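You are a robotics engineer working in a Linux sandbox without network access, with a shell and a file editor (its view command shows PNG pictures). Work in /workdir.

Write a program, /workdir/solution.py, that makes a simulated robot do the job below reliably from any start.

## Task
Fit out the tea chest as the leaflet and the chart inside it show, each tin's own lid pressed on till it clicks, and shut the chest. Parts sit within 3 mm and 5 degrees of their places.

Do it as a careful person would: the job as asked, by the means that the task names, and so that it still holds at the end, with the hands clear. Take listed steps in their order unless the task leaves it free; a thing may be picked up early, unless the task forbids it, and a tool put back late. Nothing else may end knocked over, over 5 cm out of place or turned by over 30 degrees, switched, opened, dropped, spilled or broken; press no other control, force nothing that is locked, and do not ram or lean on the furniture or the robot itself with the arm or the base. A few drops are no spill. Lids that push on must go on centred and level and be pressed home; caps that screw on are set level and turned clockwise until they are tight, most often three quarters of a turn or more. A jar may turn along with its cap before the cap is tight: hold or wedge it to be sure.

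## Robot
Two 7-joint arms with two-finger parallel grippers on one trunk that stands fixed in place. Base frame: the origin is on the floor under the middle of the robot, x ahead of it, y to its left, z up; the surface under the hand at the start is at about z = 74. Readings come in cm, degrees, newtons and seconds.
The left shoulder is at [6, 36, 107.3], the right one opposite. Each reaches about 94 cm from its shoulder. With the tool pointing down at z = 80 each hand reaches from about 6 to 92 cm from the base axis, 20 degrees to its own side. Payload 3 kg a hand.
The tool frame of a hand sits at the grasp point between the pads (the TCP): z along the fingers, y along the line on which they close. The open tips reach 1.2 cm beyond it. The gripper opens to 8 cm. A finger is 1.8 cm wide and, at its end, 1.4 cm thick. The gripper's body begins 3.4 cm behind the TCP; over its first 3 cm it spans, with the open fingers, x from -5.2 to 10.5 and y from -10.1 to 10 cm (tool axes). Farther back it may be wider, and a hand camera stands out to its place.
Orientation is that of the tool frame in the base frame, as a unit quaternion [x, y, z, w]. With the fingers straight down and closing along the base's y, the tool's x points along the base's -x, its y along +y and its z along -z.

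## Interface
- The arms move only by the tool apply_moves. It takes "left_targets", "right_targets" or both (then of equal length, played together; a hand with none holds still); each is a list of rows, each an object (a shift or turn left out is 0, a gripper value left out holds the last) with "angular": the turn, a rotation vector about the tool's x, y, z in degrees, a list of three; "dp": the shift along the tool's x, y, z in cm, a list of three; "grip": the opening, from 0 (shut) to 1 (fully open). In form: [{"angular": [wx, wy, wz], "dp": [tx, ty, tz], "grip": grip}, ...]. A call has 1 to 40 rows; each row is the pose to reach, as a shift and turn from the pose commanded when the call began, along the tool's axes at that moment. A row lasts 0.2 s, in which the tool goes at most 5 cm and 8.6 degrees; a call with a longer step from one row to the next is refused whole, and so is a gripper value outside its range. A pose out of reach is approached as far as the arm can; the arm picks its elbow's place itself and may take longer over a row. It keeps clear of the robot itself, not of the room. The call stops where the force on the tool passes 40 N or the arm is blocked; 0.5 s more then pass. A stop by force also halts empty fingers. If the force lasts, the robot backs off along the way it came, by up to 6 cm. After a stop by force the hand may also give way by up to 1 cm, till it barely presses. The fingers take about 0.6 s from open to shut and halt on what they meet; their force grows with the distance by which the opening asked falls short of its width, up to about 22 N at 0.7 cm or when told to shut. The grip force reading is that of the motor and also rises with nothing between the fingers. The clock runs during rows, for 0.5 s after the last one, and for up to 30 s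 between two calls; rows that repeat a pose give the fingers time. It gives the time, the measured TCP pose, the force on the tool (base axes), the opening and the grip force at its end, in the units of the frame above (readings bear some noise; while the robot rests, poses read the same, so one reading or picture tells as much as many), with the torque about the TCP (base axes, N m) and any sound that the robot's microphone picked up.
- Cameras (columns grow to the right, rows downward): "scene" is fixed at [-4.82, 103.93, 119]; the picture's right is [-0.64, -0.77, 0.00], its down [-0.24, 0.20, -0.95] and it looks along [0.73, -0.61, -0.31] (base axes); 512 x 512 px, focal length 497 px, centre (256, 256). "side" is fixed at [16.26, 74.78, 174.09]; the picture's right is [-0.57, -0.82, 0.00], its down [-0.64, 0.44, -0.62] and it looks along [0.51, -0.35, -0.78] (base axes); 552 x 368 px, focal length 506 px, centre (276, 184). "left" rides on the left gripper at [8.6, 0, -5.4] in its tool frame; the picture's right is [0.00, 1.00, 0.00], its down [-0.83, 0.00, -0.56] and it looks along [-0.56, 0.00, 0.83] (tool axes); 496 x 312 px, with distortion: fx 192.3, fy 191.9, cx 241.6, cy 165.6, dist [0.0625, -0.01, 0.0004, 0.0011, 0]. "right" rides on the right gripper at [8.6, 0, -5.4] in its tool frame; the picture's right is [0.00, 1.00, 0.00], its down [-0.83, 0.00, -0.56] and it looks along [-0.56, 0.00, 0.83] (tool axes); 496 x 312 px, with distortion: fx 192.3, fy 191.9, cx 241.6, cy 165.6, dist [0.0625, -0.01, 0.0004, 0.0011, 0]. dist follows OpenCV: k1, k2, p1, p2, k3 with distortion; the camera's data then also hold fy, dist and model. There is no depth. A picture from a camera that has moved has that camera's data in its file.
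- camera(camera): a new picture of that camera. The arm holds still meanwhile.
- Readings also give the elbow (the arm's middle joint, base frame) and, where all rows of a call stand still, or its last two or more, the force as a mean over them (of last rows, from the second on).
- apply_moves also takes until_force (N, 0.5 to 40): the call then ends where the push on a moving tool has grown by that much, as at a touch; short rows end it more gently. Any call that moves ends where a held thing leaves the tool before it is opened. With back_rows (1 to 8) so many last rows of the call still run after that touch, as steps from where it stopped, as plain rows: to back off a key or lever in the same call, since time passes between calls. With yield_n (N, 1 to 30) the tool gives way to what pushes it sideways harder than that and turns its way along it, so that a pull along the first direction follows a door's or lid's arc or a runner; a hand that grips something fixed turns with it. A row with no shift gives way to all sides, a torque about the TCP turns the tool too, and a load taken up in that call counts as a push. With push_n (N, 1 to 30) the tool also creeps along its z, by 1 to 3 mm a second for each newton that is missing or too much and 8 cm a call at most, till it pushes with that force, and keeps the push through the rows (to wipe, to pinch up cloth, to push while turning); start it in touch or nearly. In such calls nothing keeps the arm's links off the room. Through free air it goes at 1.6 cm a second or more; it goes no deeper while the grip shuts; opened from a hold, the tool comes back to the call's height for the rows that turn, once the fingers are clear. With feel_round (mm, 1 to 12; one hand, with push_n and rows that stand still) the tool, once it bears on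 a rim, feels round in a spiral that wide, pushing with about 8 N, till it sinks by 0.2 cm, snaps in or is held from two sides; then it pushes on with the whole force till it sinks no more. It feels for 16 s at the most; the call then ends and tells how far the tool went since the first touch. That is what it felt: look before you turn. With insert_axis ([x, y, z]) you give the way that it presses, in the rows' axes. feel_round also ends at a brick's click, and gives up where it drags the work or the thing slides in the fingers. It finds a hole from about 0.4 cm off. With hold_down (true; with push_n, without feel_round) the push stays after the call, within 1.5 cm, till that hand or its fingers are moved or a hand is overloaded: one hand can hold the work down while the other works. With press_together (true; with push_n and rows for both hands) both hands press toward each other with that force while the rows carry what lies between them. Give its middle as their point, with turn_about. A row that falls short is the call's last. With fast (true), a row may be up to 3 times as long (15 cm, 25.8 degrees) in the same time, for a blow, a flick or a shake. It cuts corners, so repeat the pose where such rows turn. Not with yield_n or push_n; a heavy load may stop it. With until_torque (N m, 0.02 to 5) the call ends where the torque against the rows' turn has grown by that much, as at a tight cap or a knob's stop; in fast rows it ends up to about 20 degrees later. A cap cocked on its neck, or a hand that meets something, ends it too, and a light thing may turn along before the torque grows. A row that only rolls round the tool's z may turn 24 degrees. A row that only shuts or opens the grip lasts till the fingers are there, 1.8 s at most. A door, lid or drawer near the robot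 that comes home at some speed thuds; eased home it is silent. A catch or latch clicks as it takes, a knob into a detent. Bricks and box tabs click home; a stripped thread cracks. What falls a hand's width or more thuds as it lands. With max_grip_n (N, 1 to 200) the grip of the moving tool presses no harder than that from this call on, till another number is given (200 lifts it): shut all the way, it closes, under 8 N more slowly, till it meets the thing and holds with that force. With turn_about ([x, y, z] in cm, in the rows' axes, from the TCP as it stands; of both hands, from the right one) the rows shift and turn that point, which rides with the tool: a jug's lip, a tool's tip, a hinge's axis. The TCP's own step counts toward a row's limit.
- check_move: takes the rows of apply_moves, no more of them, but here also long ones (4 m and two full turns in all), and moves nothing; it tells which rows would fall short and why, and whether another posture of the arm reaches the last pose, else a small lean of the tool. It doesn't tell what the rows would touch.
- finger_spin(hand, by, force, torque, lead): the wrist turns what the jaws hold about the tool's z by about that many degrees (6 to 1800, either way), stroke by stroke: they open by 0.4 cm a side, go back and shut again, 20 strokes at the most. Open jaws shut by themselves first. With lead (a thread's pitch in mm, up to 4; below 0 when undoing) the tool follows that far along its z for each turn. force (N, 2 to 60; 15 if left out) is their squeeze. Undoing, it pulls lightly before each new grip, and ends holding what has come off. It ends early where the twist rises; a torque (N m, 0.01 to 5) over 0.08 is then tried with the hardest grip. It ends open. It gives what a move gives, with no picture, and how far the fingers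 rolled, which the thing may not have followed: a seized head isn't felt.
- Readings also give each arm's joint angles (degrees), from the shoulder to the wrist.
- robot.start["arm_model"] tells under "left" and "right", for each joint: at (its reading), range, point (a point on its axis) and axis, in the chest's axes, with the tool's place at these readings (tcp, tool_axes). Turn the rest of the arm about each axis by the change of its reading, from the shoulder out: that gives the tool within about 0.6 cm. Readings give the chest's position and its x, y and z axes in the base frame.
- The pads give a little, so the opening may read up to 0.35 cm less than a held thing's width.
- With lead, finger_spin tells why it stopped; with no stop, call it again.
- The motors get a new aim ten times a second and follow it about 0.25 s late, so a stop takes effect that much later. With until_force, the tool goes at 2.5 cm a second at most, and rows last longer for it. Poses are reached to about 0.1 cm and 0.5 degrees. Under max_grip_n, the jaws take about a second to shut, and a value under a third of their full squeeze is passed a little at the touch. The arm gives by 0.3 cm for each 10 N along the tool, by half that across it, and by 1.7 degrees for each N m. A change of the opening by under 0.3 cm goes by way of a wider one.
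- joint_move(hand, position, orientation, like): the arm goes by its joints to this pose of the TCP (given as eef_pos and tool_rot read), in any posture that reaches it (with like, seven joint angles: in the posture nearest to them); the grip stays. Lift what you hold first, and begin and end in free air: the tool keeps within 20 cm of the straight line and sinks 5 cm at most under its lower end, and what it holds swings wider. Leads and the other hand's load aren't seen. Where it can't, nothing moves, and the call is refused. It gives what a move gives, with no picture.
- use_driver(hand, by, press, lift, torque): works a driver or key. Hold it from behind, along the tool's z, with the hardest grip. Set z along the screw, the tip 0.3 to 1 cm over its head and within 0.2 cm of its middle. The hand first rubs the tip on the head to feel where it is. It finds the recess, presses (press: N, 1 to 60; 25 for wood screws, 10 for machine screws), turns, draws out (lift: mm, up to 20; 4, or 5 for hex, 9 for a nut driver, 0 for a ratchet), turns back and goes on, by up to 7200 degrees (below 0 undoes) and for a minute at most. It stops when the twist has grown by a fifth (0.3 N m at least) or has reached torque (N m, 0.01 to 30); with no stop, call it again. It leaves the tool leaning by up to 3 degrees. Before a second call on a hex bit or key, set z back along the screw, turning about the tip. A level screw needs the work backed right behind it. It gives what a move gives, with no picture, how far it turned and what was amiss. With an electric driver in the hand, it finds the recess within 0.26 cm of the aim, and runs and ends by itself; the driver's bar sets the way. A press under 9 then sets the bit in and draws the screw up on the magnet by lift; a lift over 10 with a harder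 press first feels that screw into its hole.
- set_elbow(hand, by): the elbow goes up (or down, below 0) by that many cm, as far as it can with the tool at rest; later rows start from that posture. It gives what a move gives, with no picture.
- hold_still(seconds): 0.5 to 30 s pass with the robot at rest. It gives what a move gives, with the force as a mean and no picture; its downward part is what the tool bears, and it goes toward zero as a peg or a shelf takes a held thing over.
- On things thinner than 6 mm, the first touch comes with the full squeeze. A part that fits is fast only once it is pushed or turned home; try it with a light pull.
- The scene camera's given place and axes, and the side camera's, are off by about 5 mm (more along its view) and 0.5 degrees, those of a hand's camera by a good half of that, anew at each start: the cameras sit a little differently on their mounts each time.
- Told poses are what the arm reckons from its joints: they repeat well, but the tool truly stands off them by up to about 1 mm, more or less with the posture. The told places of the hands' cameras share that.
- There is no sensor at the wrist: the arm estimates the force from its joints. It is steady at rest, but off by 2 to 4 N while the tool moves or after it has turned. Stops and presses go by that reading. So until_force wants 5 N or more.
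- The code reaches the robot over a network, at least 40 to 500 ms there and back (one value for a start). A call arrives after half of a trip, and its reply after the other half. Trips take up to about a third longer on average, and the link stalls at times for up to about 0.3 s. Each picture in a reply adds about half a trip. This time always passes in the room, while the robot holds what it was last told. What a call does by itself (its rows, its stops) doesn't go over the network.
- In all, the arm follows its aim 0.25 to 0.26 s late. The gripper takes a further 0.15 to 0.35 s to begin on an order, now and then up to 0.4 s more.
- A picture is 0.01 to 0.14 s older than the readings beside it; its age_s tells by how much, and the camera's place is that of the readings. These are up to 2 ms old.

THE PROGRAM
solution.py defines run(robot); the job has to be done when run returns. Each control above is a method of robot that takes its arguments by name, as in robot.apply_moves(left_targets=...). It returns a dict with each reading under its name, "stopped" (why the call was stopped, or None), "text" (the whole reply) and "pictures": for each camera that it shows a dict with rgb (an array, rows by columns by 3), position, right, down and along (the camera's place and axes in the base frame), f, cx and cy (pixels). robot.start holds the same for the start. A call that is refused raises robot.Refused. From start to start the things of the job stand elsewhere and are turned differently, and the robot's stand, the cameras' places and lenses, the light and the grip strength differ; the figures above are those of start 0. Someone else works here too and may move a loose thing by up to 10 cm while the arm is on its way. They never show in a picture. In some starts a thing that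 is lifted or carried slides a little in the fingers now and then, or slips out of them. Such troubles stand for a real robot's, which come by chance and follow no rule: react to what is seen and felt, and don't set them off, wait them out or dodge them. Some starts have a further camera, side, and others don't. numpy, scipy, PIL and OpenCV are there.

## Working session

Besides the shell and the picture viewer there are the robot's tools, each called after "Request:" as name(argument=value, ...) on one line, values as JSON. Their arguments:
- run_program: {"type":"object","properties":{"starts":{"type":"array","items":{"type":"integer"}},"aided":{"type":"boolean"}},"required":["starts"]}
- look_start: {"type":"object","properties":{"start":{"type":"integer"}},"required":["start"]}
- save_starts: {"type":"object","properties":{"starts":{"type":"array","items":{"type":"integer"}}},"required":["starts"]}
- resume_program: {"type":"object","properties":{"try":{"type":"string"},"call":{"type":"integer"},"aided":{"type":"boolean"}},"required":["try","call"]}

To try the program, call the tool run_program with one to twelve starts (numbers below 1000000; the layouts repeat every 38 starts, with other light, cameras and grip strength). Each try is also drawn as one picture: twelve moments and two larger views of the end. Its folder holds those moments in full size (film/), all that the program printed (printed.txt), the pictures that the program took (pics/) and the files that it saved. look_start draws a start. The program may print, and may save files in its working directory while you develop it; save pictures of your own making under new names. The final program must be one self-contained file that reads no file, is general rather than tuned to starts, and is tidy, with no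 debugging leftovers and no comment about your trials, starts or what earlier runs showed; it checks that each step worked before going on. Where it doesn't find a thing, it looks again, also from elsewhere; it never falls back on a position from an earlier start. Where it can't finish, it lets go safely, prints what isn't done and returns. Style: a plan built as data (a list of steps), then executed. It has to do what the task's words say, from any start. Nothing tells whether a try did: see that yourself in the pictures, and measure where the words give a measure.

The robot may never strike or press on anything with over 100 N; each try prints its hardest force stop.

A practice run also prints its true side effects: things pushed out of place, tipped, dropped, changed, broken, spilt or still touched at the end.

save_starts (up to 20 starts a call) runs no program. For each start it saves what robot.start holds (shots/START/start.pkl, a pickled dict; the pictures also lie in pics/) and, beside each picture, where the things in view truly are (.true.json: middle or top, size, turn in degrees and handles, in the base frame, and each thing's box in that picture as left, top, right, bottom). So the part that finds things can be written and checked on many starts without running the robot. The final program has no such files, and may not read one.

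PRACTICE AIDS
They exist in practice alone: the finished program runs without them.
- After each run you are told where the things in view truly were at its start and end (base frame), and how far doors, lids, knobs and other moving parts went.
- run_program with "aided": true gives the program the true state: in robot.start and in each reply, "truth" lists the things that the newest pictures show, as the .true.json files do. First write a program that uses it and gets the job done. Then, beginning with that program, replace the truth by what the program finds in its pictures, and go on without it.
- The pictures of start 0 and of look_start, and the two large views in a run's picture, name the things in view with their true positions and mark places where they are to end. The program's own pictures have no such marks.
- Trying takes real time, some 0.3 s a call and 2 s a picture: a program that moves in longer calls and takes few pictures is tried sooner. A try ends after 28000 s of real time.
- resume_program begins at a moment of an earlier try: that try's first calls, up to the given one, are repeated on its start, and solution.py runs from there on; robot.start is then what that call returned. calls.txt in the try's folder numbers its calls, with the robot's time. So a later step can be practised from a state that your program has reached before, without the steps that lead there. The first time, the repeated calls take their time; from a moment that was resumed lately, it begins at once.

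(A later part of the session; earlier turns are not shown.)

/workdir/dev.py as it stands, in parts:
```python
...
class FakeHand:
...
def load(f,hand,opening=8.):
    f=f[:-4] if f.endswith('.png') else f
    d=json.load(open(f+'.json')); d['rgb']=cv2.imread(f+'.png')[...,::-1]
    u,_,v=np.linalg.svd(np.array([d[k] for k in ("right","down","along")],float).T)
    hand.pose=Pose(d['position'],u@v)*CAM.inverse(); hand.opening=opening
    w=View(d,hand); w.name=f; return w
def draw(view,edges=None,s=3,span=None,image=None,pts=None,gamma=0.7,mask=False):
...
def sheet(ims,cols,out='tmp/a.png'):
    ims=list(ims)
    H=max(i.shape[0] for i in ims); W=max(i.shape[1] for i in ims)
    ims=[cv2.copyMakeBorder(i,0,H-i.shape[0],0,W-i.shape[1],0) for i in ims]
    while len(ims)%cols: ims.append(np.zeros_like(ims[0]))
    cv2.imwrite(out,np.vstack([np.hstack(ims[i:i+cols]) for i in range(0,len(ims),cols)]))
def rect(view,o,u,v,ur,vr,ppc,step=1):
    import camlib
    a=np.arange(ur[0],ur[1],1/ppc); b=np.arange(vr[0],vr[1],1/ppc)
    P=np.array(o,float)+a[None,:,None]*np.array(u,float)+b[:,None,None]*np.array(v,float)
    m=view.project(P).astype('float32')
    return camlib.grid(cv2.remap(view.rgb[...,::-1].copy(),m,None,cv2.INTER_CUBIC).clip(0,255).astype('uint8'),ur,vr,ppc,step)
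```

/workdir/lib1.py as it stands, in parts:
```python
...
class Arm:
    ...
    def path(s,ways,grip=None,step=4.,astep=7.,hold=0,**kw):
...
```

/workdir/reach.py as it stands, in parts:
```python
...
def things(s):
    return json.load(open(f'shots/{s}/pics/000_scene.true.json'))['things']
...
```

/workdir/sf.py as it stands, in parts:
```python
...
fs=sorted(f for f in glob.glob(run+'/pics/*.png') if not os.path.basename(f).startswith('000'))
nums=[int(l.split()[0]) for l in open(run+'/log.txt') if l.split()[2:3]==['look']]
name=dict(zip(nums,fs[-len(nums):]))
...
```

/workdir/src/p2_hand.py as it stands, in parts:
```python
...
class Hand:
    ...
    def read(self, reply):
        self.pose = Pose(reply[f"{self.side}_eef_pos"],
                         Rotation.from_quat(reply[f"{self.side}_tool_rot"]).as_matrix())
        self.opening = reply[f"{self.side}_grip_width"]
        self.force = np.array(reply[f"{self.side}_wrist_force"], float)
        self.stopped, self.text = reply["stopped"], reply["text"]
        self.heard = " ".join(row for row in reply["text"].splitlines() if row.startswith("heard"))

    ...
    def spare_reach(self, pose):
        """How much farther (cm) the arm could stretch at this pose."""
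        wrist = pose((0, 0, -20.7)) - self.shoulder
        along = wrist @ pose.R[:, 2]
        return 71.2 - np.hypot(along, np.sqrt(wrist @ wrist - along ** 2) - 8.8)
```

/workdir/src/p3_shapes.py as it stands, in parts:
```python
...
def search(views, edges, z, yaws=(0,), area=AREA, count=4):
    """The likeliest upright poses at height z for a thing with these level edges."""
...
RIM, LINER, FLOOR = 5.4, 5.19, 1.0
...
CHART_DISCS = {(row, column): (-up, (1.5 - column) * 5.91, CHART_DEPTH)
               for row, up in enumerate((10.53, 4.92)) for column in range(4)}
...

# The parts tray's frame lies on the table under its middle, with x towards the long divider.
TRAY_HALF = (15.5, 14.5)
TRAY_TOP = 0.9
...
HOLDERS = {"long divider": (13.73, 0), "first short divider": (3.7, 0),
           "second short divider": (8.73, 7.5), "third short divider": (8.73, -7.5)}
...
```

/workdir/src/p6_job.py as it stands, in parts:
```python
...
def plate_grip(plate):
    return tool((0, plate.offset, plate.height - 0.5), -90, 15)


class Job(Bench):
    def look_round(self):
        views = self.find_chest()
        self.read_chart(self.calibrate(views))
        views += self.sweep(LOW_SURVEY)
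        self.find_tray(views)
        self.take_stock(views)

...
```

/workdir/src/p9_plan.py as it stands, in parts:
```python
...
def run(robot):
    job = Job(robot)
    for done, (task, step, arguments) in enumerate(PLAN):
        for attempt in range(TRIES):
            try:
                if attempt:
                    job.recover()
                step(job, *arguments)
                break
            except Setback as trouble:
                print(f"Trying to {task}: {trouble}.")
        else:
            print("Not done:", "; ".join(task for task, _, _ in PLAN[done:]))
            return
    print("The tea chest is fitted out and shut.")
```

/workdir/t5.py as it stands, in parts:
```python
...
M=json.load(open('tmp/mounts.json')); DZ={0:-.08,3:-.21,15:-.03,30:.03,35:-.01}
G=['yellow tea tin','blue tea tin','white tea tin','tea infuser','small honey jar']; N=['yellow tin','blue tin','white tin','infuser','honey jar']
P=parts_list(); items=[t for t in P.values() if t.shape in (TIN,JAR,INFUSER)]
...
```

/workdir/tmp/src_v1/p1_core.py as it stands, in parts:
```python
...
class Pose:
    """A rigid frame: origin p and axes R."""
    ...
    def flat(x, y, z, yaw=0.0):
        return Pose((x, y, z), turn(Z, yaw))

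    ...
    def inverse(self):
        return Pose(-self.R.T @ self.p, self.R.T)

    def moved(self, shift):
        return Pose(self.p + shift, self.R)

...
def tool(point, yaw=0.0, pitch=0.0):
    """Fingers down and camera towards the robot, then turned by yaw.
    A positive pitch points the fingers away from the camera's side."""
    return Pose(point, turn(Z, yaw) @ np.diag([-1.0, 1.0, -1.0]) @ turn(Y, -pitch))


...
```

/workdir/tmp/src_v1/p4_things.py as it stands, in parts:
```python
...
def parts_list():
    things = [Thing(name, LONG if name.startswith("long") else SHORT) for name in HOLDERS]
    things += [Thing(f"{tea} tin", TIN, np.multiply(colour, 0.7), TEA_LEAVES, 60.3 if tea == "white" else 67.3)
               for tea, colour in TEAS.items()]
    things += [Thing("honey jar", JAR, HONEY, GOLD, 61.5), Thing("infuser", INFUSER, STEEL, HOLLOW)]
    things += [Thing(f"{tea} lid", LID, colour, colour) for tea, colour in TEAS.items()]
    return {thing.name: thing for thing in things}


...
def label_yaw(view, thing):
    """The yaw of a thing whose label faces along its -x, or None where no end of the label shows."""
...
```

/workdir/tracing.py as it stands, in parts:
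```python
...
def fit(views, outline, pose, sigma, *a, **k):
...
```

```bash
cd /workdir; cat > rs.py <<'E'
# rs.py RUN... : digest of a traced run
import sys,re,glob
for pat in sys.argv[1:]:
  for d in sorted(glob.glob(f'runs/{pat}*')):
    L=open(d+'/log.txt').read().split('\n'); print('#####',d); step=''; offs=[]; sup={}
    for l in L:
        if l.startswith('==='): step=l.split()[2]
        m=re.search(r' F\[([^\]]*)\]',l); F=max(abs(float(x)) for x in m.group(1).split(',')) if m else 0
        l2=re.sub(r"'stops so far[^']*'",'',l)
        if '!!!' in l or 'out of reach' in l or ('heard' in l and 'snap' not in l) or F>9 or 'left the tool' in l or 'passed its limit' in l or l.startswith('   cover') or l.startswith('   note'):
            print(' ',step,re.sub(r' +',' ',l2)[:230])
        if l.startswith('   off'): offs.append(l.split()[1][:3]+l.split()[2][0]+':'+''.join(l[l.index('['):].split()).replace('0.','.'))
        if l.startswith('   in hand'):
            v=[float(x) for x in re.findall(r'-?\d+\.?\d*',l)]
            if max(map(abs,v[:3]))>0.25 or max(map(abs,v[3:6]))>2 or v[6]<0.55: print(' ',step,l)
        m=re.search(r'fit#\d+ (\w+).* s(\d\.\d+) n',l)
        if m and m.group(1) not in('find_tray','find_chest'): sup[m.group(1)]=min(sup.get(m.group(1),(9,)),(float(m.group(2)),step))
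    print('  off',' '.join(offs)); print('  least support',' '.join(f'{k}={v[0]}@{v[1]}' for k,v in sup.items()))
E
python rs.py 018_start28 018_start8; tail -14 runs/018_start8/log.txt | cut -c1-200; grep -A28 '!!!' runs/018_start28/log.txt | tail -9 | cut -c1-200; grep -h grip\  runs/018_start{8,28}/log.txt | grep '^   grip' | awk '{printf "%d/%d/%.2f/%.2f ",$2,$3,$4,$5}'
```

```text
##### runs/018_start28
  3  80 l fit_divider n17 {'until_force': 18} p[70.6, 31.2, 78.6] c[-1.97, 6.13, 4.53] h23 F[-5.8, -0.6, 15.3] w0.54 
  4 101 l fit_divider n17 {'until_force': 18} p[72.9, 25.4, 78.6] c[-2.1, -0.08, 4.53] h23 F[-2.7, 2.2, 13.0] w0.54 
  5 123 l fit_divider n17 {'until_force': 18} p[75.4, 19.8, 78.5] c[-1.99, -6.17, 4.46] h23 F[-4.3, 1.7, 12.3] w0.54 
  9 !!! setback the fingers missed the yellow tin
  21 422 l grip<shut_chest n1 p[67.1, 23.0, 82.3] c[-8.39, -0.01, 8.23] h23 F[-1.8, -0.6, 0.3] w4.05 ['heard: thud']
  21  cover 0.14369034463697244 0.87248322147651
  off gret:[-.06,.05] redt:[.02,-.04] yelt:[-.12,-.02] inf[:[-.05,.04] blut:[.09,-.07] whit:[-.03,-.03] purt:[.04,.01] honj:[-.0,-.05] grel:[.22,-.21] grel:[-.05,-.0] redl:[-.11,.06] yell:[-.04,-.03] blul:[-.06,-.24] blul:[-.05,.04] whil:[-.03,.03] purl:[.02,.09]
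  least support calibrate=0.83@0 slide_tray=0.83@1 take_divider=0.74@2 check_chest=0.48@5 watch_divider=0.56@5 check_load=0.62@5 stand=0.76@7 withdraw=0.63@10 fit_lid=0.65@20
##### runs/018_start8
  9    in hand [-0.15, -0.03, 0.08] [0.2, 2.8, -0.1] 0.81 65
  20 356 l travel<fit_lid n8 p[64.4, 18.8, 86.9] c[-3.01, -9.57, 12.77] h32 F[-0.9, -0.5, 0.7] w0.0 stopped in row 8 (left hand): the held thing left the tool; the commanded pose is now the measured one 
  20 !!! setback the left hand was stopped in row 8 (left hand): the held thing left the tool; the commanded pose is now the measured one
  21 397 l grip<shut_chest n1 p[59.7, 28.5, 82.8] c[-8.2, -0.08, 8.68] h-2 F[-3.9, 0.2, -1.1] w4.03 ['heard: thud']
  21  cover -0.0029780614414645244 0.8936170212765957
  off gret:[.01,.03] redt:[.11,-.07] yelt:[.01,-.02] inf[:[-.05,-.02] blut:[.15,.0] whit:[-.01,-.03] purt:[.03,.02] honj:[.02,-.1] grel:[-.01,.08] redl:[-.12,.02] yell:[-.11,-.03] blul:[-.1,.01] whil:[-.02,.03] purl:[-.04,.02]
  least support calibrate=0.83@0 slide_tray=0.84@1 take_divider=0.75@2 check_chest=0.67@3 watch_divider=0.63@5 check_load=0.6@5 stand=0.66@7 withdraw=0.6@8 fit_lid=0.71@20
      fit#165 check_chest<shut_chest [391] d[0.02, 0.07, 0.0] r[0.0, 0.0, -0.0] -> [67.93, 28.23, 74.1] -2.5 s0.88 n247 
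392 l travel<shut_chest n4  p[79.8, 27.8, 97.5] c[11.91, 0.07, 23.39] h-3 F[-1.7, -1.1, -2.6] w4.01   
393 l shut_chest n7 {'until_force': 7} p[79.8, 27.7, 94.4] c[11.87, 0.03, 20.35] h-2 F[0.7, -0.7, 0.5] w4.01   
394 l grip<shut_chest n1  p[79.8, 27.7, 94.4] c[11.88, 0.03, 20.27] h-3 F[1.3, -1.1, 0.6] w1.51   
395 l shut_chest n39  p[59.6, 28.6, 83.1] c[-8.33, -0.03, 8.99] h-2 F[-2.7, -0.7, -0.5] w1.51   
396 l shut_chest n38 {'until_force': 7} p[59.6, 28.6, 82.8] c[-8.35, -0.03, 8.69] h-2 F[-3.0, 0.0, -1.9] w1.51  stopped in row 3 (left hand): F 
397 l grip<shut_chest n1  p[59.7, 28.5, 82.8] c[-8.2, -0.08, 8.68] h-2 F[-3.9, 0.2, -1.1] w4.03   ['heard: thud']
398 l shut_chest n4  p[56.6, 28.7, 86.7] c[-11.28, -0.06, 12.57] h-2 F[0.2, -0.4, -1.4] w4.03   
399 l travel<look_from<sweep n4  p[56.3, 36.7, 91.1] c[-11.96, 7.99, 17.01] h-27 F[-1.1, -0.7, -2.0] w7.99   
400 l look look_from<sweep<find_cover
401 l travel<look_from<sweep n7  p[55.6, 20.8, 91.2] c[-11.95, -8.01, 17.06] h22 F[0.0, 1.1, 0.6] w7.99   
402 l look look_from<sweep<find_cover
   cover -0.0029780614414645244 0.8936170212765957
    cpu 1.2
=== step 9 after call 201: fill cell 3 of the back row
202 l travel<look_from<find_label n8  p[81.1, 50.7, 84.7] c[15.51, 19.91, 10.66] h-40 F[-0.5, 0.9, -0.3] w7.99   
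203 l look look_from<find_label<take_round
      fit#71 stand<spot<find_label [203] d[0.04, -0.03, 0.07] r[0.0, 0.0, 0.0] -> [81.1, 50.7, 75.01] 0.0 s0.99 n96 
      fit#72 stand<spot<find_label [203] d[0.04, -0.03, 0.0] r[0.0, 0.0, 0.0] -> [81.14, 50.67, 74.94] 0.0 s0.99 n96 
   label 7.398304198699975
204 l travel<look_from<find_label n19  p[81.1, 50.6, 84.7] c[15.52, 19.78, 10.63] h47 F[-2.0, 1.1, 1.0] w7.99   
205 l look look_from<find_label<take_round
      fit#73 stand<spot<find_label [205] d[-0.1, 0.05, 0.01] r[0.0, 0.0, 0.0] -> [81.03, 50.7, 74.95] 7.4 s0.92 n89 
-19/8/1.48/0.64 -40/15/2.26/0.45 -40/12/0.66/0.40 -40/12/1.10/0.49 -19/8/1.36/0.64 -45/8/2.77/0.64 -45/8/3.32/0.64 -45/8/8.66/0.64 40/12/1.22/0.48 -40/12/1.22/0.40 -45/15/1.22/0.49 40/12/0.22/0.41 45/12/3.69/0.48 45/12/0.49/0.50 45/12/0.58/0.50 -19/8/1.56/0.64 -40/15/2.19/0.45 -40/12/0.67/0.48 -40/12/0.63/0.48 -40/15/0.81/0.56 -19/8/1.48/0.64 -45/8/2.66/0.64 -45/8/3.26/0.64 -45/8/10.47/0.64 40/12/1.22/0.42 45/15/1.13/0.46 -45/15/1.31/0.40 -45/12/1.10/0.50 45/12/3.93/0.50 45/12/0.59/0.48 
```

View /workdir/runs/018_start28/film.png

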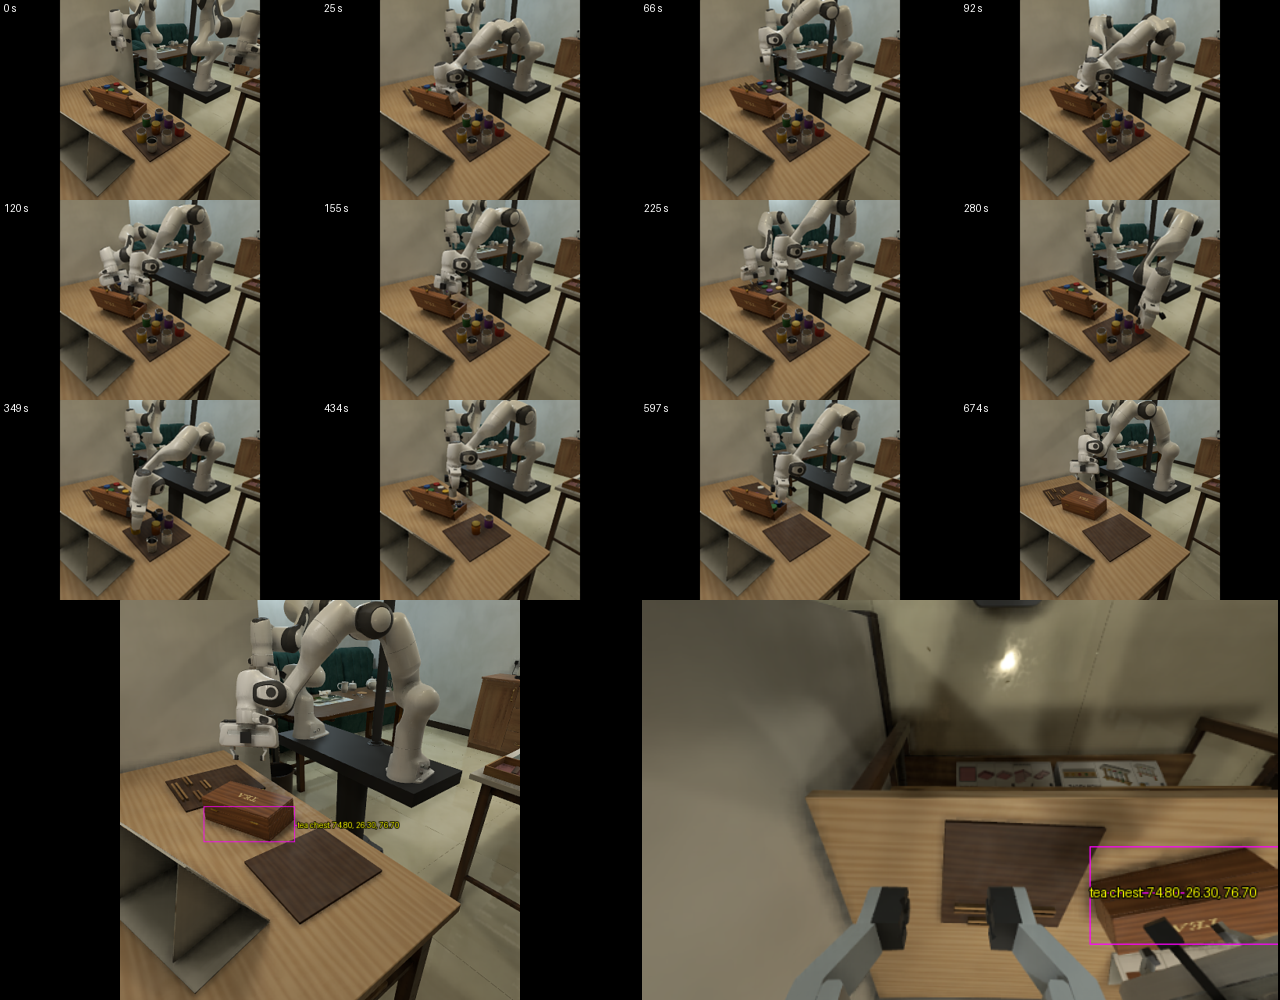

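```bash
cd /workdir; cat > lay.py <<'E'
from dev import *
def _say(*a): pass
import builtins; builtins._say=_say; builtins._r=lambda *a:None
import pickle
def truth(k):
    T={}
    for f in glob.glob(f'/workdir/shots/{k}/pics/*.true.json'):
        for t in json.load(open(f))['things']: T[t['name']]=t
    return T
class R:
    def __init__(s,k): s.start=pickle.load(open(f'/workdir/shots/{k}/start.pkl','rb')); s.start.setdefault('stopped',None); s.start.setdefault('text','')
def layout(k):
    T=truth(k); j=Job(R(k)); c=T['tea chest']; l=T['long divider']
    j.chest=Pose.flat(*c['centre'][:2],74,c['yaw']+90)
    j.tray=j.tray_home=Pose.flat(*l['centre'][:2],74,l['yaw']+90)*Pose((-13.73,0,0))
    for n,p in HOLDERS.items(): j.things[n].pose=j.tray*Pose((*p,TRAY_TOP))
    for n,t in j.things.items():
        key={'infuser':'tea infuser','honey jar':'small honey jar'}.get(n,n.replace(' tin',' tea tin').replace(' lid',' tin lid'))
        if key in T and 'divider' not in n: t.pose=Pose.flat(*T[key]['centre'][:2],74.9,T[key]['yaw']+90)
    return j
E
cat > t10.py <<'E'
from lay import *
for k in range(38):
    j=layout(k); plates=[t for t in j.things.values() if isinstance(t.shape,Plate)]; out=[]
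    for t in j.things.values():
        if t not in plates: t.pose=None
    P=[t.pose for t in plates]
    for t in plates: t.pose=None
    for dx in range(4,18):
        for dy in range(0,9):
            sh=np.array([-dx,-dy,0.])
            G=[(p*plate_grip(t.shape)).moved(sh) for p,t in zip(P,plates)]
            reach=min(j.left.spare_reach(g) for g in G)
            if reach<1: continue
            room=j.room([g.moved(Z*h) for g in G for h in (0,4,8)],2.8)
            out.append((np.hypot(dx,dy),dx,dy,reach,room))
    ok=[o for o in out if o[4]>1.8]
    print(k,round(j.chest.yaw),'plain',np.round(min(o for o in out if o[2]==0)[1:],1),'best',np.round(min(ok)[1:],1) if ok else None, j.left.shoulder.round(1))
E
python t10.py
```

```text
0 13 plain [11.   0.   1.3  0.2] best [14.   6.   1.1  1.9] [  6.   36.  107.3]
1 -3 plain [12.   0.   1.1  0.2] best [14.   3.   1.4  2. ] [  6.   36.  107.3]
2 14 plain [11.   0.   1.2  0.2] best [14.   5.   1.5  1.9] [  6.   36.  107.3]
3 0 plain [9.  0.  1.4 0.2] best [12.   5.   1.2  2.5] [  6.   36.  107.3]
4 -15 plain [10.   0.   1.4 -0.3] best [13.   6.   1.4  2. ] [  6.   36.  107.3]
5 -15 plain [12.   0.   1.   0.2] best [14.   3.   1.4  2.1] [  6.   36.  107.3]
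6 11 plain [11.   0.   1.2  0.2] best [13.   4.   1.1  2.4] [  6.   36.  107.3]
7 10 plain [11.   0.   1.2  0.2] best [14.   5.   1.3  1.8] [  6.   36.  107.3]
8 -2 plain [9.  0.  1.3 0.2] best [12.   5.   1.2  2. ] [  6.   36.  107.3]
9 11 plain [11.   0.   1.1  0.2] best [13.   4.   1.1  2.2] [  6.   36.  107.3]
10 5 plain [10.   0.   1.1  0.2] best [13.   4.   1.6  2.3] [  6.   36.  107.3]
11 -2 plain [13.   0.   1.3  1.2] best [14.   1.   1.7  2.1] [  6.   36.  107.3]
12 1 plain [12.   0.   1.4  0.2] best [14.   4.   1.3  1.8] [  6.   36.  107.3]
13 -23 plain [11.   0.   1.2 -0.5] best [15.   7.   1.3  2. ] [  6.   36.  107.3]
14 -1 plain [13.   0.   1.2  1.8] best [14.   0.   2.1  1.8] [  6.   36.  107.3]
15 4 plain [13.   0.   1.1  1.2] best [14.   1.   1.5  2. ] [  6.   36.  107.3]
16 1 plain [10.   0.   1.4  0.2] best [13.   5.   1.2  2. ] [  6.   36.  107.3]
17 -10 plain [12.   0.   1.8  0.2] best [14.   5.   1.3  2.1] [  6.   36.  107.3]
18 -10 plain [11.   0.   1.3  0.2] best [14.   5.   1.7  2.3] [  6.   36.  107.3]
19 -13 plain [11.   0.   1.5  0.2] best [14.   4.   1.7  2.1] [  6.   36.  107.3]
20 5 plain [11.   0.   1.2  0.6] best [12.   2.   1.2  2.1] [  6.   36.  107.3]
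21 -7 plain [13.   0.   1.7  1.6] best [13.   1.   1.2  2.3] [  6.   36.  107.3]
22 -5 plain [11.   0.   1.7  0.2] best [14.   6.   1.6  2.2] [  6.   36.  107.3]
23 -18 plain [11.   0.   1.3  0.2] best [13.   4.   1.2  2.1] [  6.   36.  107.3]
24 3 plain [13.   0.   1.8  0.8] best [14.   2.   1.7  2.2] [  6.   36.  107.3]
25 17 plain [12.   0.   1.8  1.8] best [12.   0.   1.8  1.8] [  6.   36.  107.3]
26 2 plain [11.   0.   1.6  0.2] best [13.   4.   1.5  2.1] [  6.   36.  107.3]
27 0 plain [10.   0.   1.5  0.2] best [13.   6.   1.4  2.4] [  6.   36.  107.3]
28 23 plain [12.   0.   1.4  0.2] best [14.   3.   1.7  1.8] [  6.   36.  107.3]
29 12 plain [11.   0.   1.1  0.2] best [14.   5.   1.5  1.8] [  6.   36.  107.3]
30 -5 plain [13.   0.   1.7  0.7] best [14.   2.   1.7  2.3] [  6.   36.  107.3]
31 -5 plain [12.   0.   1.   0.2] best [15.   4.   1.7  2.5] [  6.   36.  107.3]
32 16 plain [11.   0.   1.6  0.2] best [13.   5.   1.1  1.8] [  6.   36.  107.3]
33 -8 plain [12.   0.   1.5  0.2] best [14.   4.   1.5  1.8] [  6.   36.  107.3]
34 2 plain [12.   0.   1.1  0.2] best [15.   4.   1.9  2.1] [  6.   36.  107.3]
35 3 plain [13.   0.   1.7  0.2] best [15.   4.   1.6  2. ] [  6.   36.  107.3]
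36 2 plain [12.   0.   1.9  0.2] best [13.   3.   1.4  2.5] [  6.   36.  107.3]
37 -3 plain [11.   0.   1.2  0.4] best [12.   2.   1.2  2.1] [  6.   36.  107.3]
```

```bash
cd /workdir; cat > t11.py <<'E'
from dev import *
import pickle
ims=[]
for run in ('018_start8','018_start28','018_start13'):
    st=pickle.load(open(f'runs/{run}/states.pkl','rb'))[1]
    h=FakeHand(); h.mount=Pose(st['lm'][0],np.array(st['lm'][1]))
    fs=sorted(f for f in glob.glob(f'runs/{run}/pics/*left.png') if not os.path.basename(f).startswith('000'))
    for f in (fs[1],fs[3]):
        v=load(f,h); ims.append(rect(v,(0,0,74),-Y,-X,(-90,50),(-110,-35),6,10))
sheet(ims,2)
E
python t11.py
```

```text
(no output)
```

View /workdir/tmp/a.png

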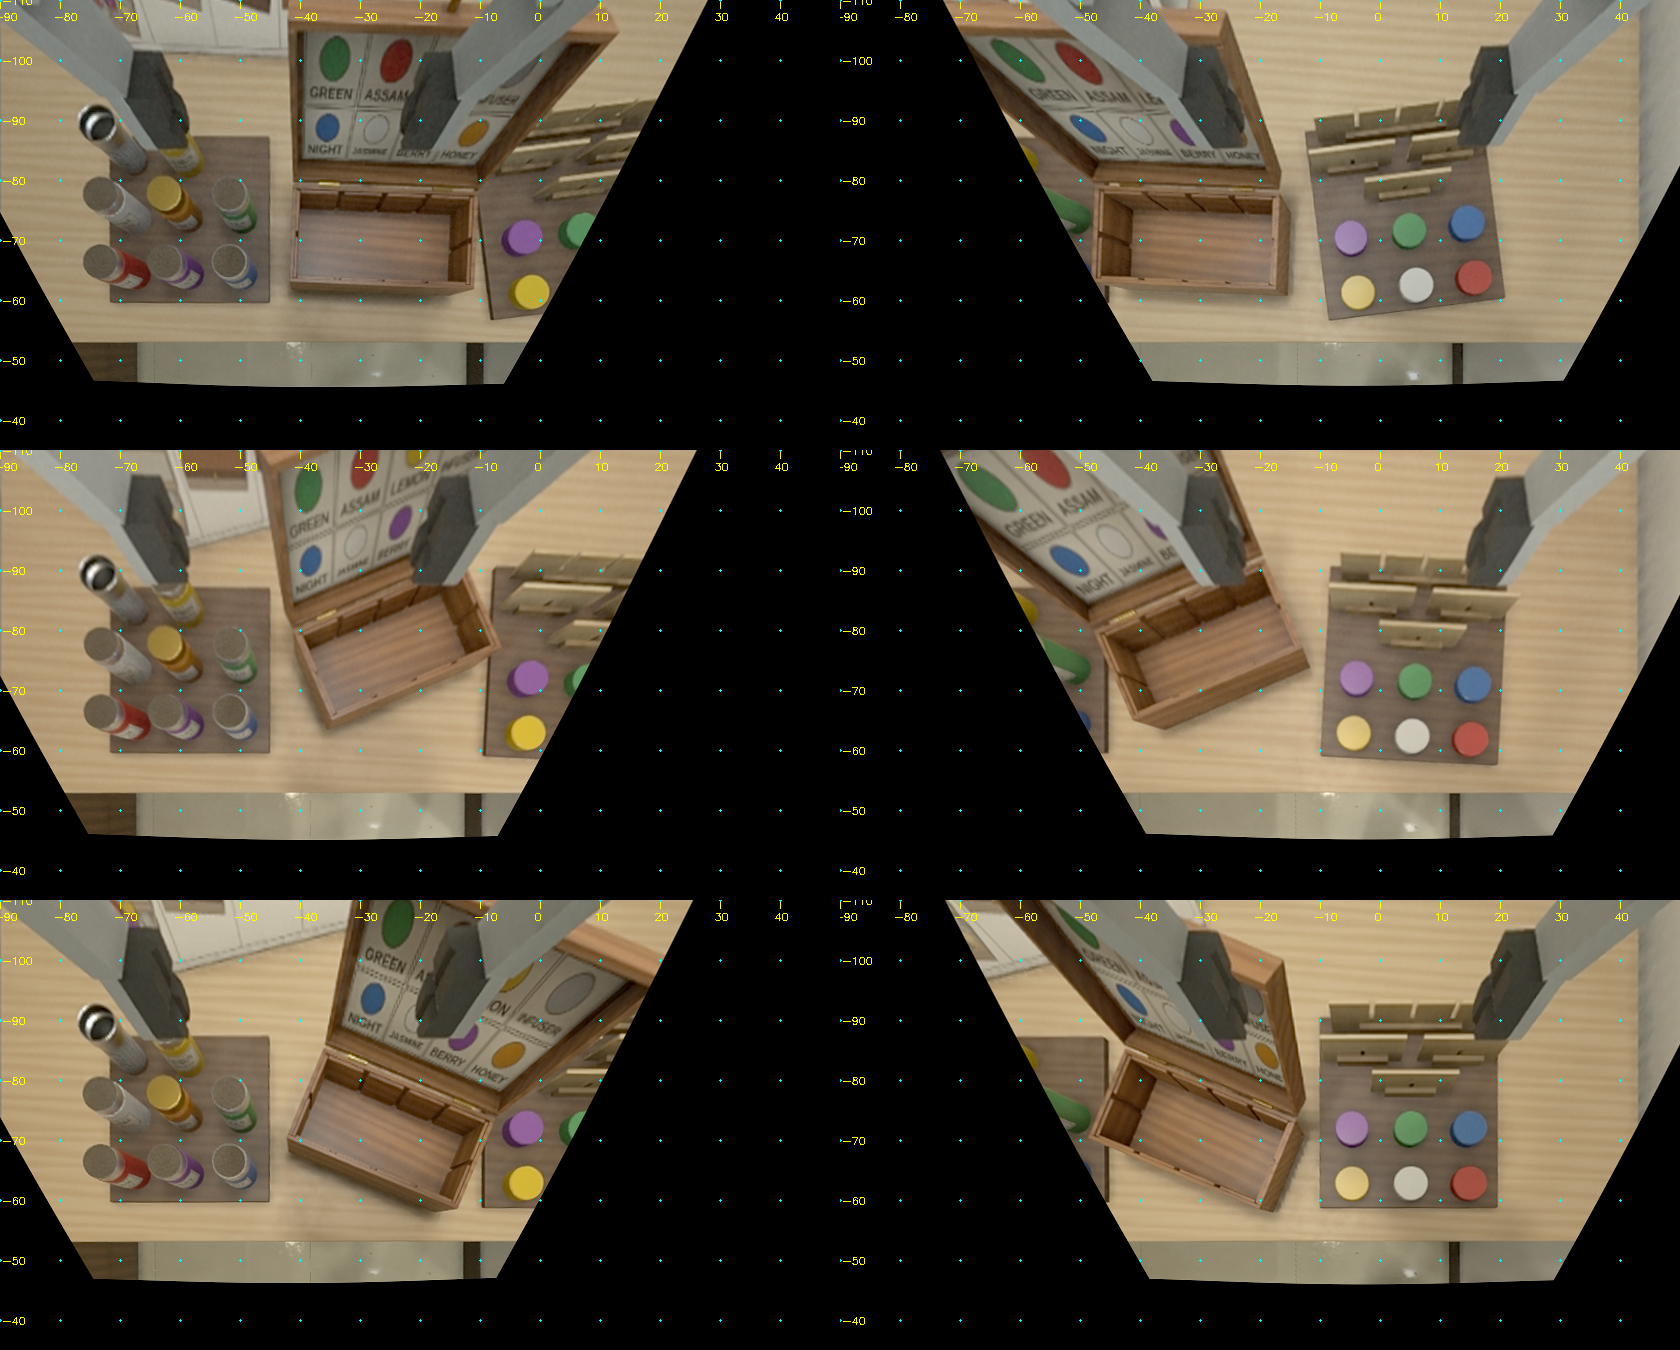

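```bash
cd /workdir; cat > t12.py <<'E'
from dev import *
import pickle,re
ims=[]
for run in sys.argv[1:]:
    run='runs/'+run; S=pickle.load(open(run+'/states.pkl','rb'))
    fs=sorted(f for f in glob.glob(run+'/pics/*.png') if not os.path.basename(f).startswith('000'))
    L=open(run+'/log.txt').read().split('\n')
    nums=[int(l.split()[0]) for l in L if l.split()[2:3]==['look']]
    name=dict(zip(nums,fs[-len(nums):])); T=parts_list(); labs=[]
    for i,l in enumerate(L):
        if l.startswith('==='): step=int(l.split()[2]); labs=[]
        if l.startswith('   label'): labs.append(l.split()[1][:5])
        m=re.search(r'fit#\d+ check_load<fit_item \[(\d+)\].*-> \[(.*)\] (\S+) s',l)
        if m:
            st=S[step]; cell=list(CHART_DISCS)[step-7]; th=T[st['chart'][cell]]
            if not th.label: continue
            h=FakeHand(); h.mount=Pose(st['lm'][0],np.array(st['lm'][1])); v=load(name[int(m.group(1))],h,4.85)
            g=[x for x in L[:i] if x.startswith('   grip')][-1].split(); yaw,pitch=float(g[1]),float(g[2])
            depth=min(th.shape.height+FLOOR-RIM-1.55,.6)
            p=v.tool*tool(Z*(th.shape.height-depth),yaw,pitch).inverse()
            th.pose=fit([v],th.shape.outline,p,(.3,.3,.2,0,0,0)).pose
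            y=label_yaw(v,th); c=Pose(*[np.array(a) for a in st['chest']])
            print(run,th.name,labs,'in hand',None if y is None else round(y-c.yaw,1),'held',round(p.yaw-c.yaw,1),'grip',yaw)
            if len(ims)<8: ims.append(draw(v,None,1))
sheet(ims,4)
E
python t12.py 018_start28 018_start8 014_start0
```

```text
runs/018_start28 green tin ['-14.8', '-15.0'] in hand -0.2 held -0.3 grip -19.999999999999996
runs/018_start28 red tin ['1.166', '0.077'] in hand 0.2 held 0.1 grip -40.0
runs/018_start28 yellow tin ['7.398', '6.420'] in hand 0.8 held -0.1 grip -40.0
runs/018_start28 blue tin ['-15.7', '-13.6'] in hand -0.1 held -0.3 grip -19.999999999999996
runs/018_start28 white tin ['0.752', '0.329'] in hand -0.6 held 0.0 grip -45.00000000000001
runs/018_start28 purple tin ['13.66', '13.96'] in hand -0.7 held -0.3 grip -45.00000000000001
runs/018_start28 honey jar ['-0.84', '0.141'] in hand 0.6 held -0.0 grip -45.00000000000001
runs/018_start8 green tin ['-14.5', '-14.9'] in hand 0.7 held -0.2 grip -19.999999999999996
runs/018_start8 red tin ['1.000', '-0.10'] in hand -0.1 held 0.1 grip -40.0
runs/018_start8 yellow tin ['15.43', '13.66'] in hand 0.0 held 0.1 grip -40.0
runs/018_start8 blue tin ['-15.0', '-13.9'] in hand None held -0.3 grip -19.999999999999996
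runs/018_start8 white tin ['0.248', '-0.36'] in hand 0.3 held -0.1 grip -45.00000000000001
runs/018_start8 purple tin ['13.82', '14.00'] in hand 0.2 held 0.4 grip -45.00000000000001
runs/018_start8 honey jar ['-0.84', '-0.17'] in hand 1.4 held -0.3 grip -45.00000000000001
runs/014_start0 green tin ['-12.4', '-13.6'] in hand -1.2 held 0.1 grip -25.0
runs/014_start0 red tin ['3.082', '2.280'] in hand -1.8 held -0.1 grip 40.0
runs/014_start0 yellow tin ['17.39', '15.38'] in hand -0.8 held -0.3 grip -40.0
runs/014_start0 blue tin ['-14.1', '-11.5'] in hand -0.5 held -0.6 grip -34.99999999999999
runs/014_start0 white tin ['2.056', '2.113'] in hand -0.4 held -0.2 grip 40.0
runs/014_start0 purple tin ['15.54', '16.43'] in hand -1.8 held -0.3 grip -50.00000000000001
runs/014_start0 honey jar ['1.886', '2.216'] in hand 0.0 held -0.0 grip -45.00000000000001
```

View /workdir/tmp/a.png

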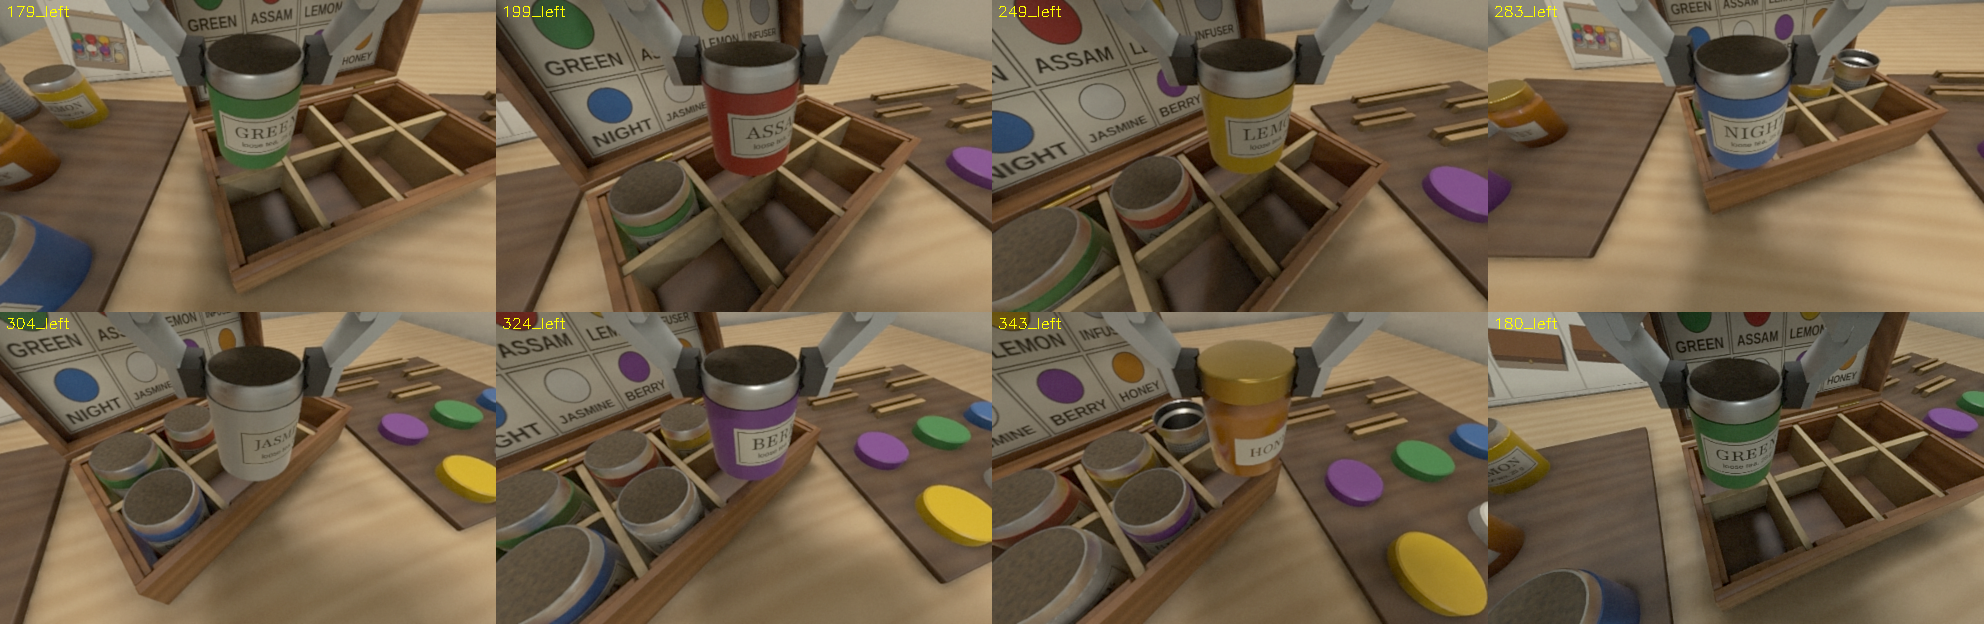

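```bash
cd /workdir; awk '/=== step 15/,/=== step 16/' runs/018_start28/log.txt | cut -c1-190 | sed 's/<fit_lid//'; awk '/=== step 18/,/=== step 19/' runs/018_start28/log.txt | cut -c1-190 | sed 's/<fit_lid//' | tail -28
```

```text
=== step 15 after call 308: press the green lid on
   grip 40.0 12.000000000000028 1.2158654300628116 0.4225907254277672
309 l travel<look_from<take_round n8  p[70.3, -5.3, 80.2] c[-16.47, -27.35, 6.12] h-11 F[-1.0, 0.5, 0.6] w6.87   
310 l look look_from<take_round
      fit#127 stand<spot<take_round [310] d[0.01, -0.1, 0.0] r[0.0, 0.0, 0.0] -> [70.4, -5.25, 74.94] -50.0 s0.97 n58 
      fit#128 stand<spot<take_round [310] d[-0.0, 0.0, 0.0] r[0.0, 0.0, 0.0] -> [70.4, -5.25, 74.94] -50.0 s0.97 n58 
311 l take_round n1  p[70.4, -5.2, 78.9] c[-16.32, -27.31, 4.9] h-10 F[-0.8, 0.4, 0.3] w6.87   
312 l pick<take_round n5 {'until_force': 7} p[70.4, -5.3, 76.6] c[-16.36, -27.43, 2.57] h-9 F[-1.4, 0.5, 0.9] w6.87   
313 l grip<pick<take_round n1  p[70.5, -5.3, 76.6] c[-16.35, -27.42, 2.58] h-9 F[-1.4, 0.0, 0.5] w5.13   
314 l pick<take_round n3  p[70.4, -5.3, 78.6] c[-16.35, -27.39, 4.57] h-9 F[-0.5, -0.8, -0.3] w5.13   
315 l travel n13  p[71.8, 35.2, 87.9] c[0.78, 9.25, 13.83] h63 F[-1.0, -0.4, 0.8] w5.13   
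316 l look fit_lid
      fit#129 check_chest [316] d[-0.01, -0.09, 0.0] r[0.0, 0.0, -0.2] -> [74.75, 26.25, 74.04] 22.9 s0.82 n88 
      fit#130 check_load [316] d[-0.0, 0.0, -0.0] r[-0.0, 0.1, 0.0] -> [71.84, 35.26, 88.0] -116.6 s0.79 n30 
   in hand [-0.14, 0.01, -0.11] [-0.1, -1.3, 0.0] 0.79 30
      fit#131 fit_lid [316] d[-0.06, 0.02, 0.0] r[0.0, 0.0, 0.0] -> [73.84, 36.05, 75.04] 22.9 s0.85 n47 
317 l fit_lid n5  p[74.0, 36.1, 83.4] c[3.14, 9.35, 9.4] h63 F[-0.4, 0.2, 2.3] w5.13   
318 l settle n1  p[73.9, 36.0, 83.5] c[3.0, 9.3, 9.47] h63 F[-1.3, -0.1, 2.7] w5.13   
319 l settle n1  p[73.9, 36.1, 83.4] c[3.03, 9.44, 9.36] h63 F[-1.9, 0.5, 2.6] w5.13   
320 l fit_lid n12 {'until_force': 7} p[74.0, 36.0, 81.8] c[3.11, 9.29, 7.79] h63 F[0.1, -1.2, -0.2] w5.13  stopped in row 12 (left hand): F ['heard: snap']
321 l grip<let_go<withdraw n1  p[74.0, 36.0, 81.8] c[3.11, 9.29, 7.78] h63 F[-0.2, -0.4, -0.7] w6.05   
322 l withdraw<centre n5  p[72.1, 35.2, 86.3] c[1.09, 9.31, 12.28] h63 F[1.5, 0.4, -1.6] w6.05   
323 l look withdraw<centre
      fit#132 check_chest<withdraw<centre [323] d[-0.1, 0.0, 0.0] r[0.0, 0.0, 0.1] -> [74.65, 26.22, 74.04] 23.0 s0.82 n81 
      fit#133 withdraw<centre [323] d[0.22, -0.19, 0.0] r[0.0, 0.0, 0.0] -> [74.16, 35.88, 80.24] 22.9 s0.82 n50 
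   off green lid [0.22, -0.21]
324 l centre n3  p[74.1, 35.9, 84.0] c[3.31, 9.12, 10.01] h64 F[1.0, 0.2, -0.6] w6.05   
325 l pick<centre n5 {'until_force': 7} p[74.1, 35.9, 81.8] c[3.29, 9.08, 7.8] h63 F[0.9, 1.1, -0.2] w6.05   
326 l grip<pick<centre n1  p[74.1, 35.9, 81.9] c[3.3, 9.09, 7.82] h63 F[1.1, 1.1, -0.5] w5.13   
327 l pick<centre n1  p[74.1, 35.9, 82.0] c[3.26, 9.11, 8.01] h63 F[0.8, 1.2, -1.3] w5.13   
328 l settle<set_down<centre n1  p[74.1, 36.0, 82.2] c[3.27, 9.2, 8.13] h63 F[0.5, 1.5, -0.7] w5.13   
329 l settle<set_down<centre n1  p[73.9, 36.0, 82.1] c[3.12, 9.26, 8.09] h63 F[-0.1, 1.3, -0.9] w5.13   
330 l set_down<centre n5 {'until_force': 5} p[73.9, 35.9, 81.8] c[3.1, 9.23, 7.8] h63 F[-1.8, 0.0, 0.8] w5.13  stopped in row 4 (left hand): F 
331 l grip<let_go<withdraw n1  p[73.9, 35.9, 81.8] c[3.06, 9.24, 7.79] h63 F[-1.6, 0.6, 0.6] w5.95   
332 l withdraw<centre n5  p[72.0, 35.1, 86.4] c[1.04, 9.25, 12.31] h63 F[-2.4, -1.4, -1.7] w5.95   
333 l look withdraw<centre
      fit#134 check_chest<withdraw<centre [333] d[0.1, 0.07, 0.0] r[0.0, 0.0, 0.0] -> [74.71, 26.32, 74.04] 23.0 s0.85 n87 
      fit#135 withdraw<centre [333] d[-0.06, 0.06, 0.0] r[0.0, 0.0, 0.0] -> [73.89, 36.07, 80.24] 23.0 s0.80 n49 
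   off green lid [-0.05, -0.0]
    cpu 0.7
=== step 16 after call 333: press the red lid on
      fit#153 check_load [370] d[0.01, -0.0, -0.01] r[0.0, 0.1, -0.0] -> [65.93, 32.66, 87.9] 157.9 s0.79 n31 
   in hand [-0.0, -0.01, -0.08] [0.1, -0.6, -0.0] 0.79 31
      fit#154 fit_lid [370] d[0.05, -0.01, 0.0] r[0.0, 0.0, 0.0] -> [68.36, 33.72, 75.04] 23.0 s0.72 n41 
371 l fit_lid n5  p[68.3, 33.8, 83.4] c[-2.98, 9.37, 9.36] h-22 F[1.5, -1.7, 0.9] w5.17   
372 l settle n1  p[68.3, 33.8, 83.4] c[-2.98, 9.35, 9.32] h-22 F[1.6, -1.4, 0.7] w5.17   
373 l settle n1  p[68.3, 33.7, 83.4] c[-3.01, 9.19, 9.37] h-22 F[2.2, -1.0, 0.5] w5.17   
374 l fit_lid n12 {'until_force': 7} p[68.3, 33.8, 81.8] c[-2.99, 9.27, 7.79] h-22 F[-0.4, -0.4, 0.1] w5.13  stopped in row 11 (left hand): F ['heard: snap']
375 l grip<let_go<withdraw n1  p[68.3, 33.7, 81.8] c[-3.0, 9.26, 7.78] h-22 F[0.0, -0.6, -1.0] w6.02   
376 l withdraw<centre n5  p[66.4, 33.0, 86.3] c[-5.04, 9.27, 12.24] h-22 F[-1.7, 0.2, -0.1] w6.02   
377 l look withdraw<centre
      fit#155 check_chest<withdraw<centre [377] d[-0.02, -0.1, 0.0] r[0.0, 0.0, 0.1] -> [74.73, 26.31, 74.04] 23.2 s0.76 n159 
      fit#156 withdraw<centre [377] d[-0.16, -0.21, 0.0] r[0.0, 0.0, 0.0] -> [68.26, 33.39, 80.24] 23.1 s0.79 n48 
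   off blue lid [-0.06, -0.24]
378 l centre n3  p[68.2, 33.4, 84.0] c[-3.14, 9.11, 10.0] h-22 F[-0.4, 0.5, 0.7] w6.02   
379 l pick<centre n5 {'until_force': 7} p[68.3, 33.2, 81.8] c[-3.19, 8.9, 7.8] h-22 F[0.5, 0.1, -1.6] w6.02   
380 l grip<pick<centre n1  p[68.3, 33.2, 81.8] c[-3.18, 8.92, 7.78] h-22 F[0.4, -0.1, -2.0] w5.13   
381 l pick<centre n1  p[68.3, 33.3, 82.0] c[-3.18, 8.95, 7.96] h-22 F[0.7, -0.1, -2.9] w5.13   
382 l settle<set_down<centre n1  p[68.3, 33.5, 82.1] c[-3.06, 9.15, 8.04] h-22 F[-0.2, -0.1, -2.6] w5.13   
383 l settle<set_down<centre n1  p[68.2, 33.6, 82.0] c[-3.11, 9.22, 8.0] h-22 F[0.1, -0.2, -2.2] w5.13   
384 l set_down<centre n5 {'until_force': 5} p[68.4, 33.7, 81.8] c[-2.94, 9.26, 7.77] h-21 F[-0.3, -0.4, 1.0] w5.13  stopped in row 5 (left hand): F 
385 l grip<let_go<withdraw n1  p[68.3, 33.6, 81.8] c[-3.03, 9.2, 7.79] h-21 F[0.7, -1.0, 0.1] w6.02   
386 l withdraw<centre n5  p[66.5, 32.9, 86.2] c[-5.01, 9.28, 12.17] h-21 F[0.2, 0.4, 0.5] w6.02   
387 l look withdraw<centre
      fit#157 check_chest<withdraw<centre [387] d[-0.01, -0.0, 0.0] r[0.0, 0.0, 0.1] -> [74.72, 26.3, 74.04] 23.3 s0.79 n165 
      fit#158 withdraw<centre [387] d[-0.15, 0.03, 0.0] r[0.0, 0.0, 0.0] -> [68.14, 33.64, 80.24] 23.6 s0.82 n50 
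   off blue lid [-0.05, 0.04]
    cpu 0.6
=== step 19 after call 387: press the white lid on
```

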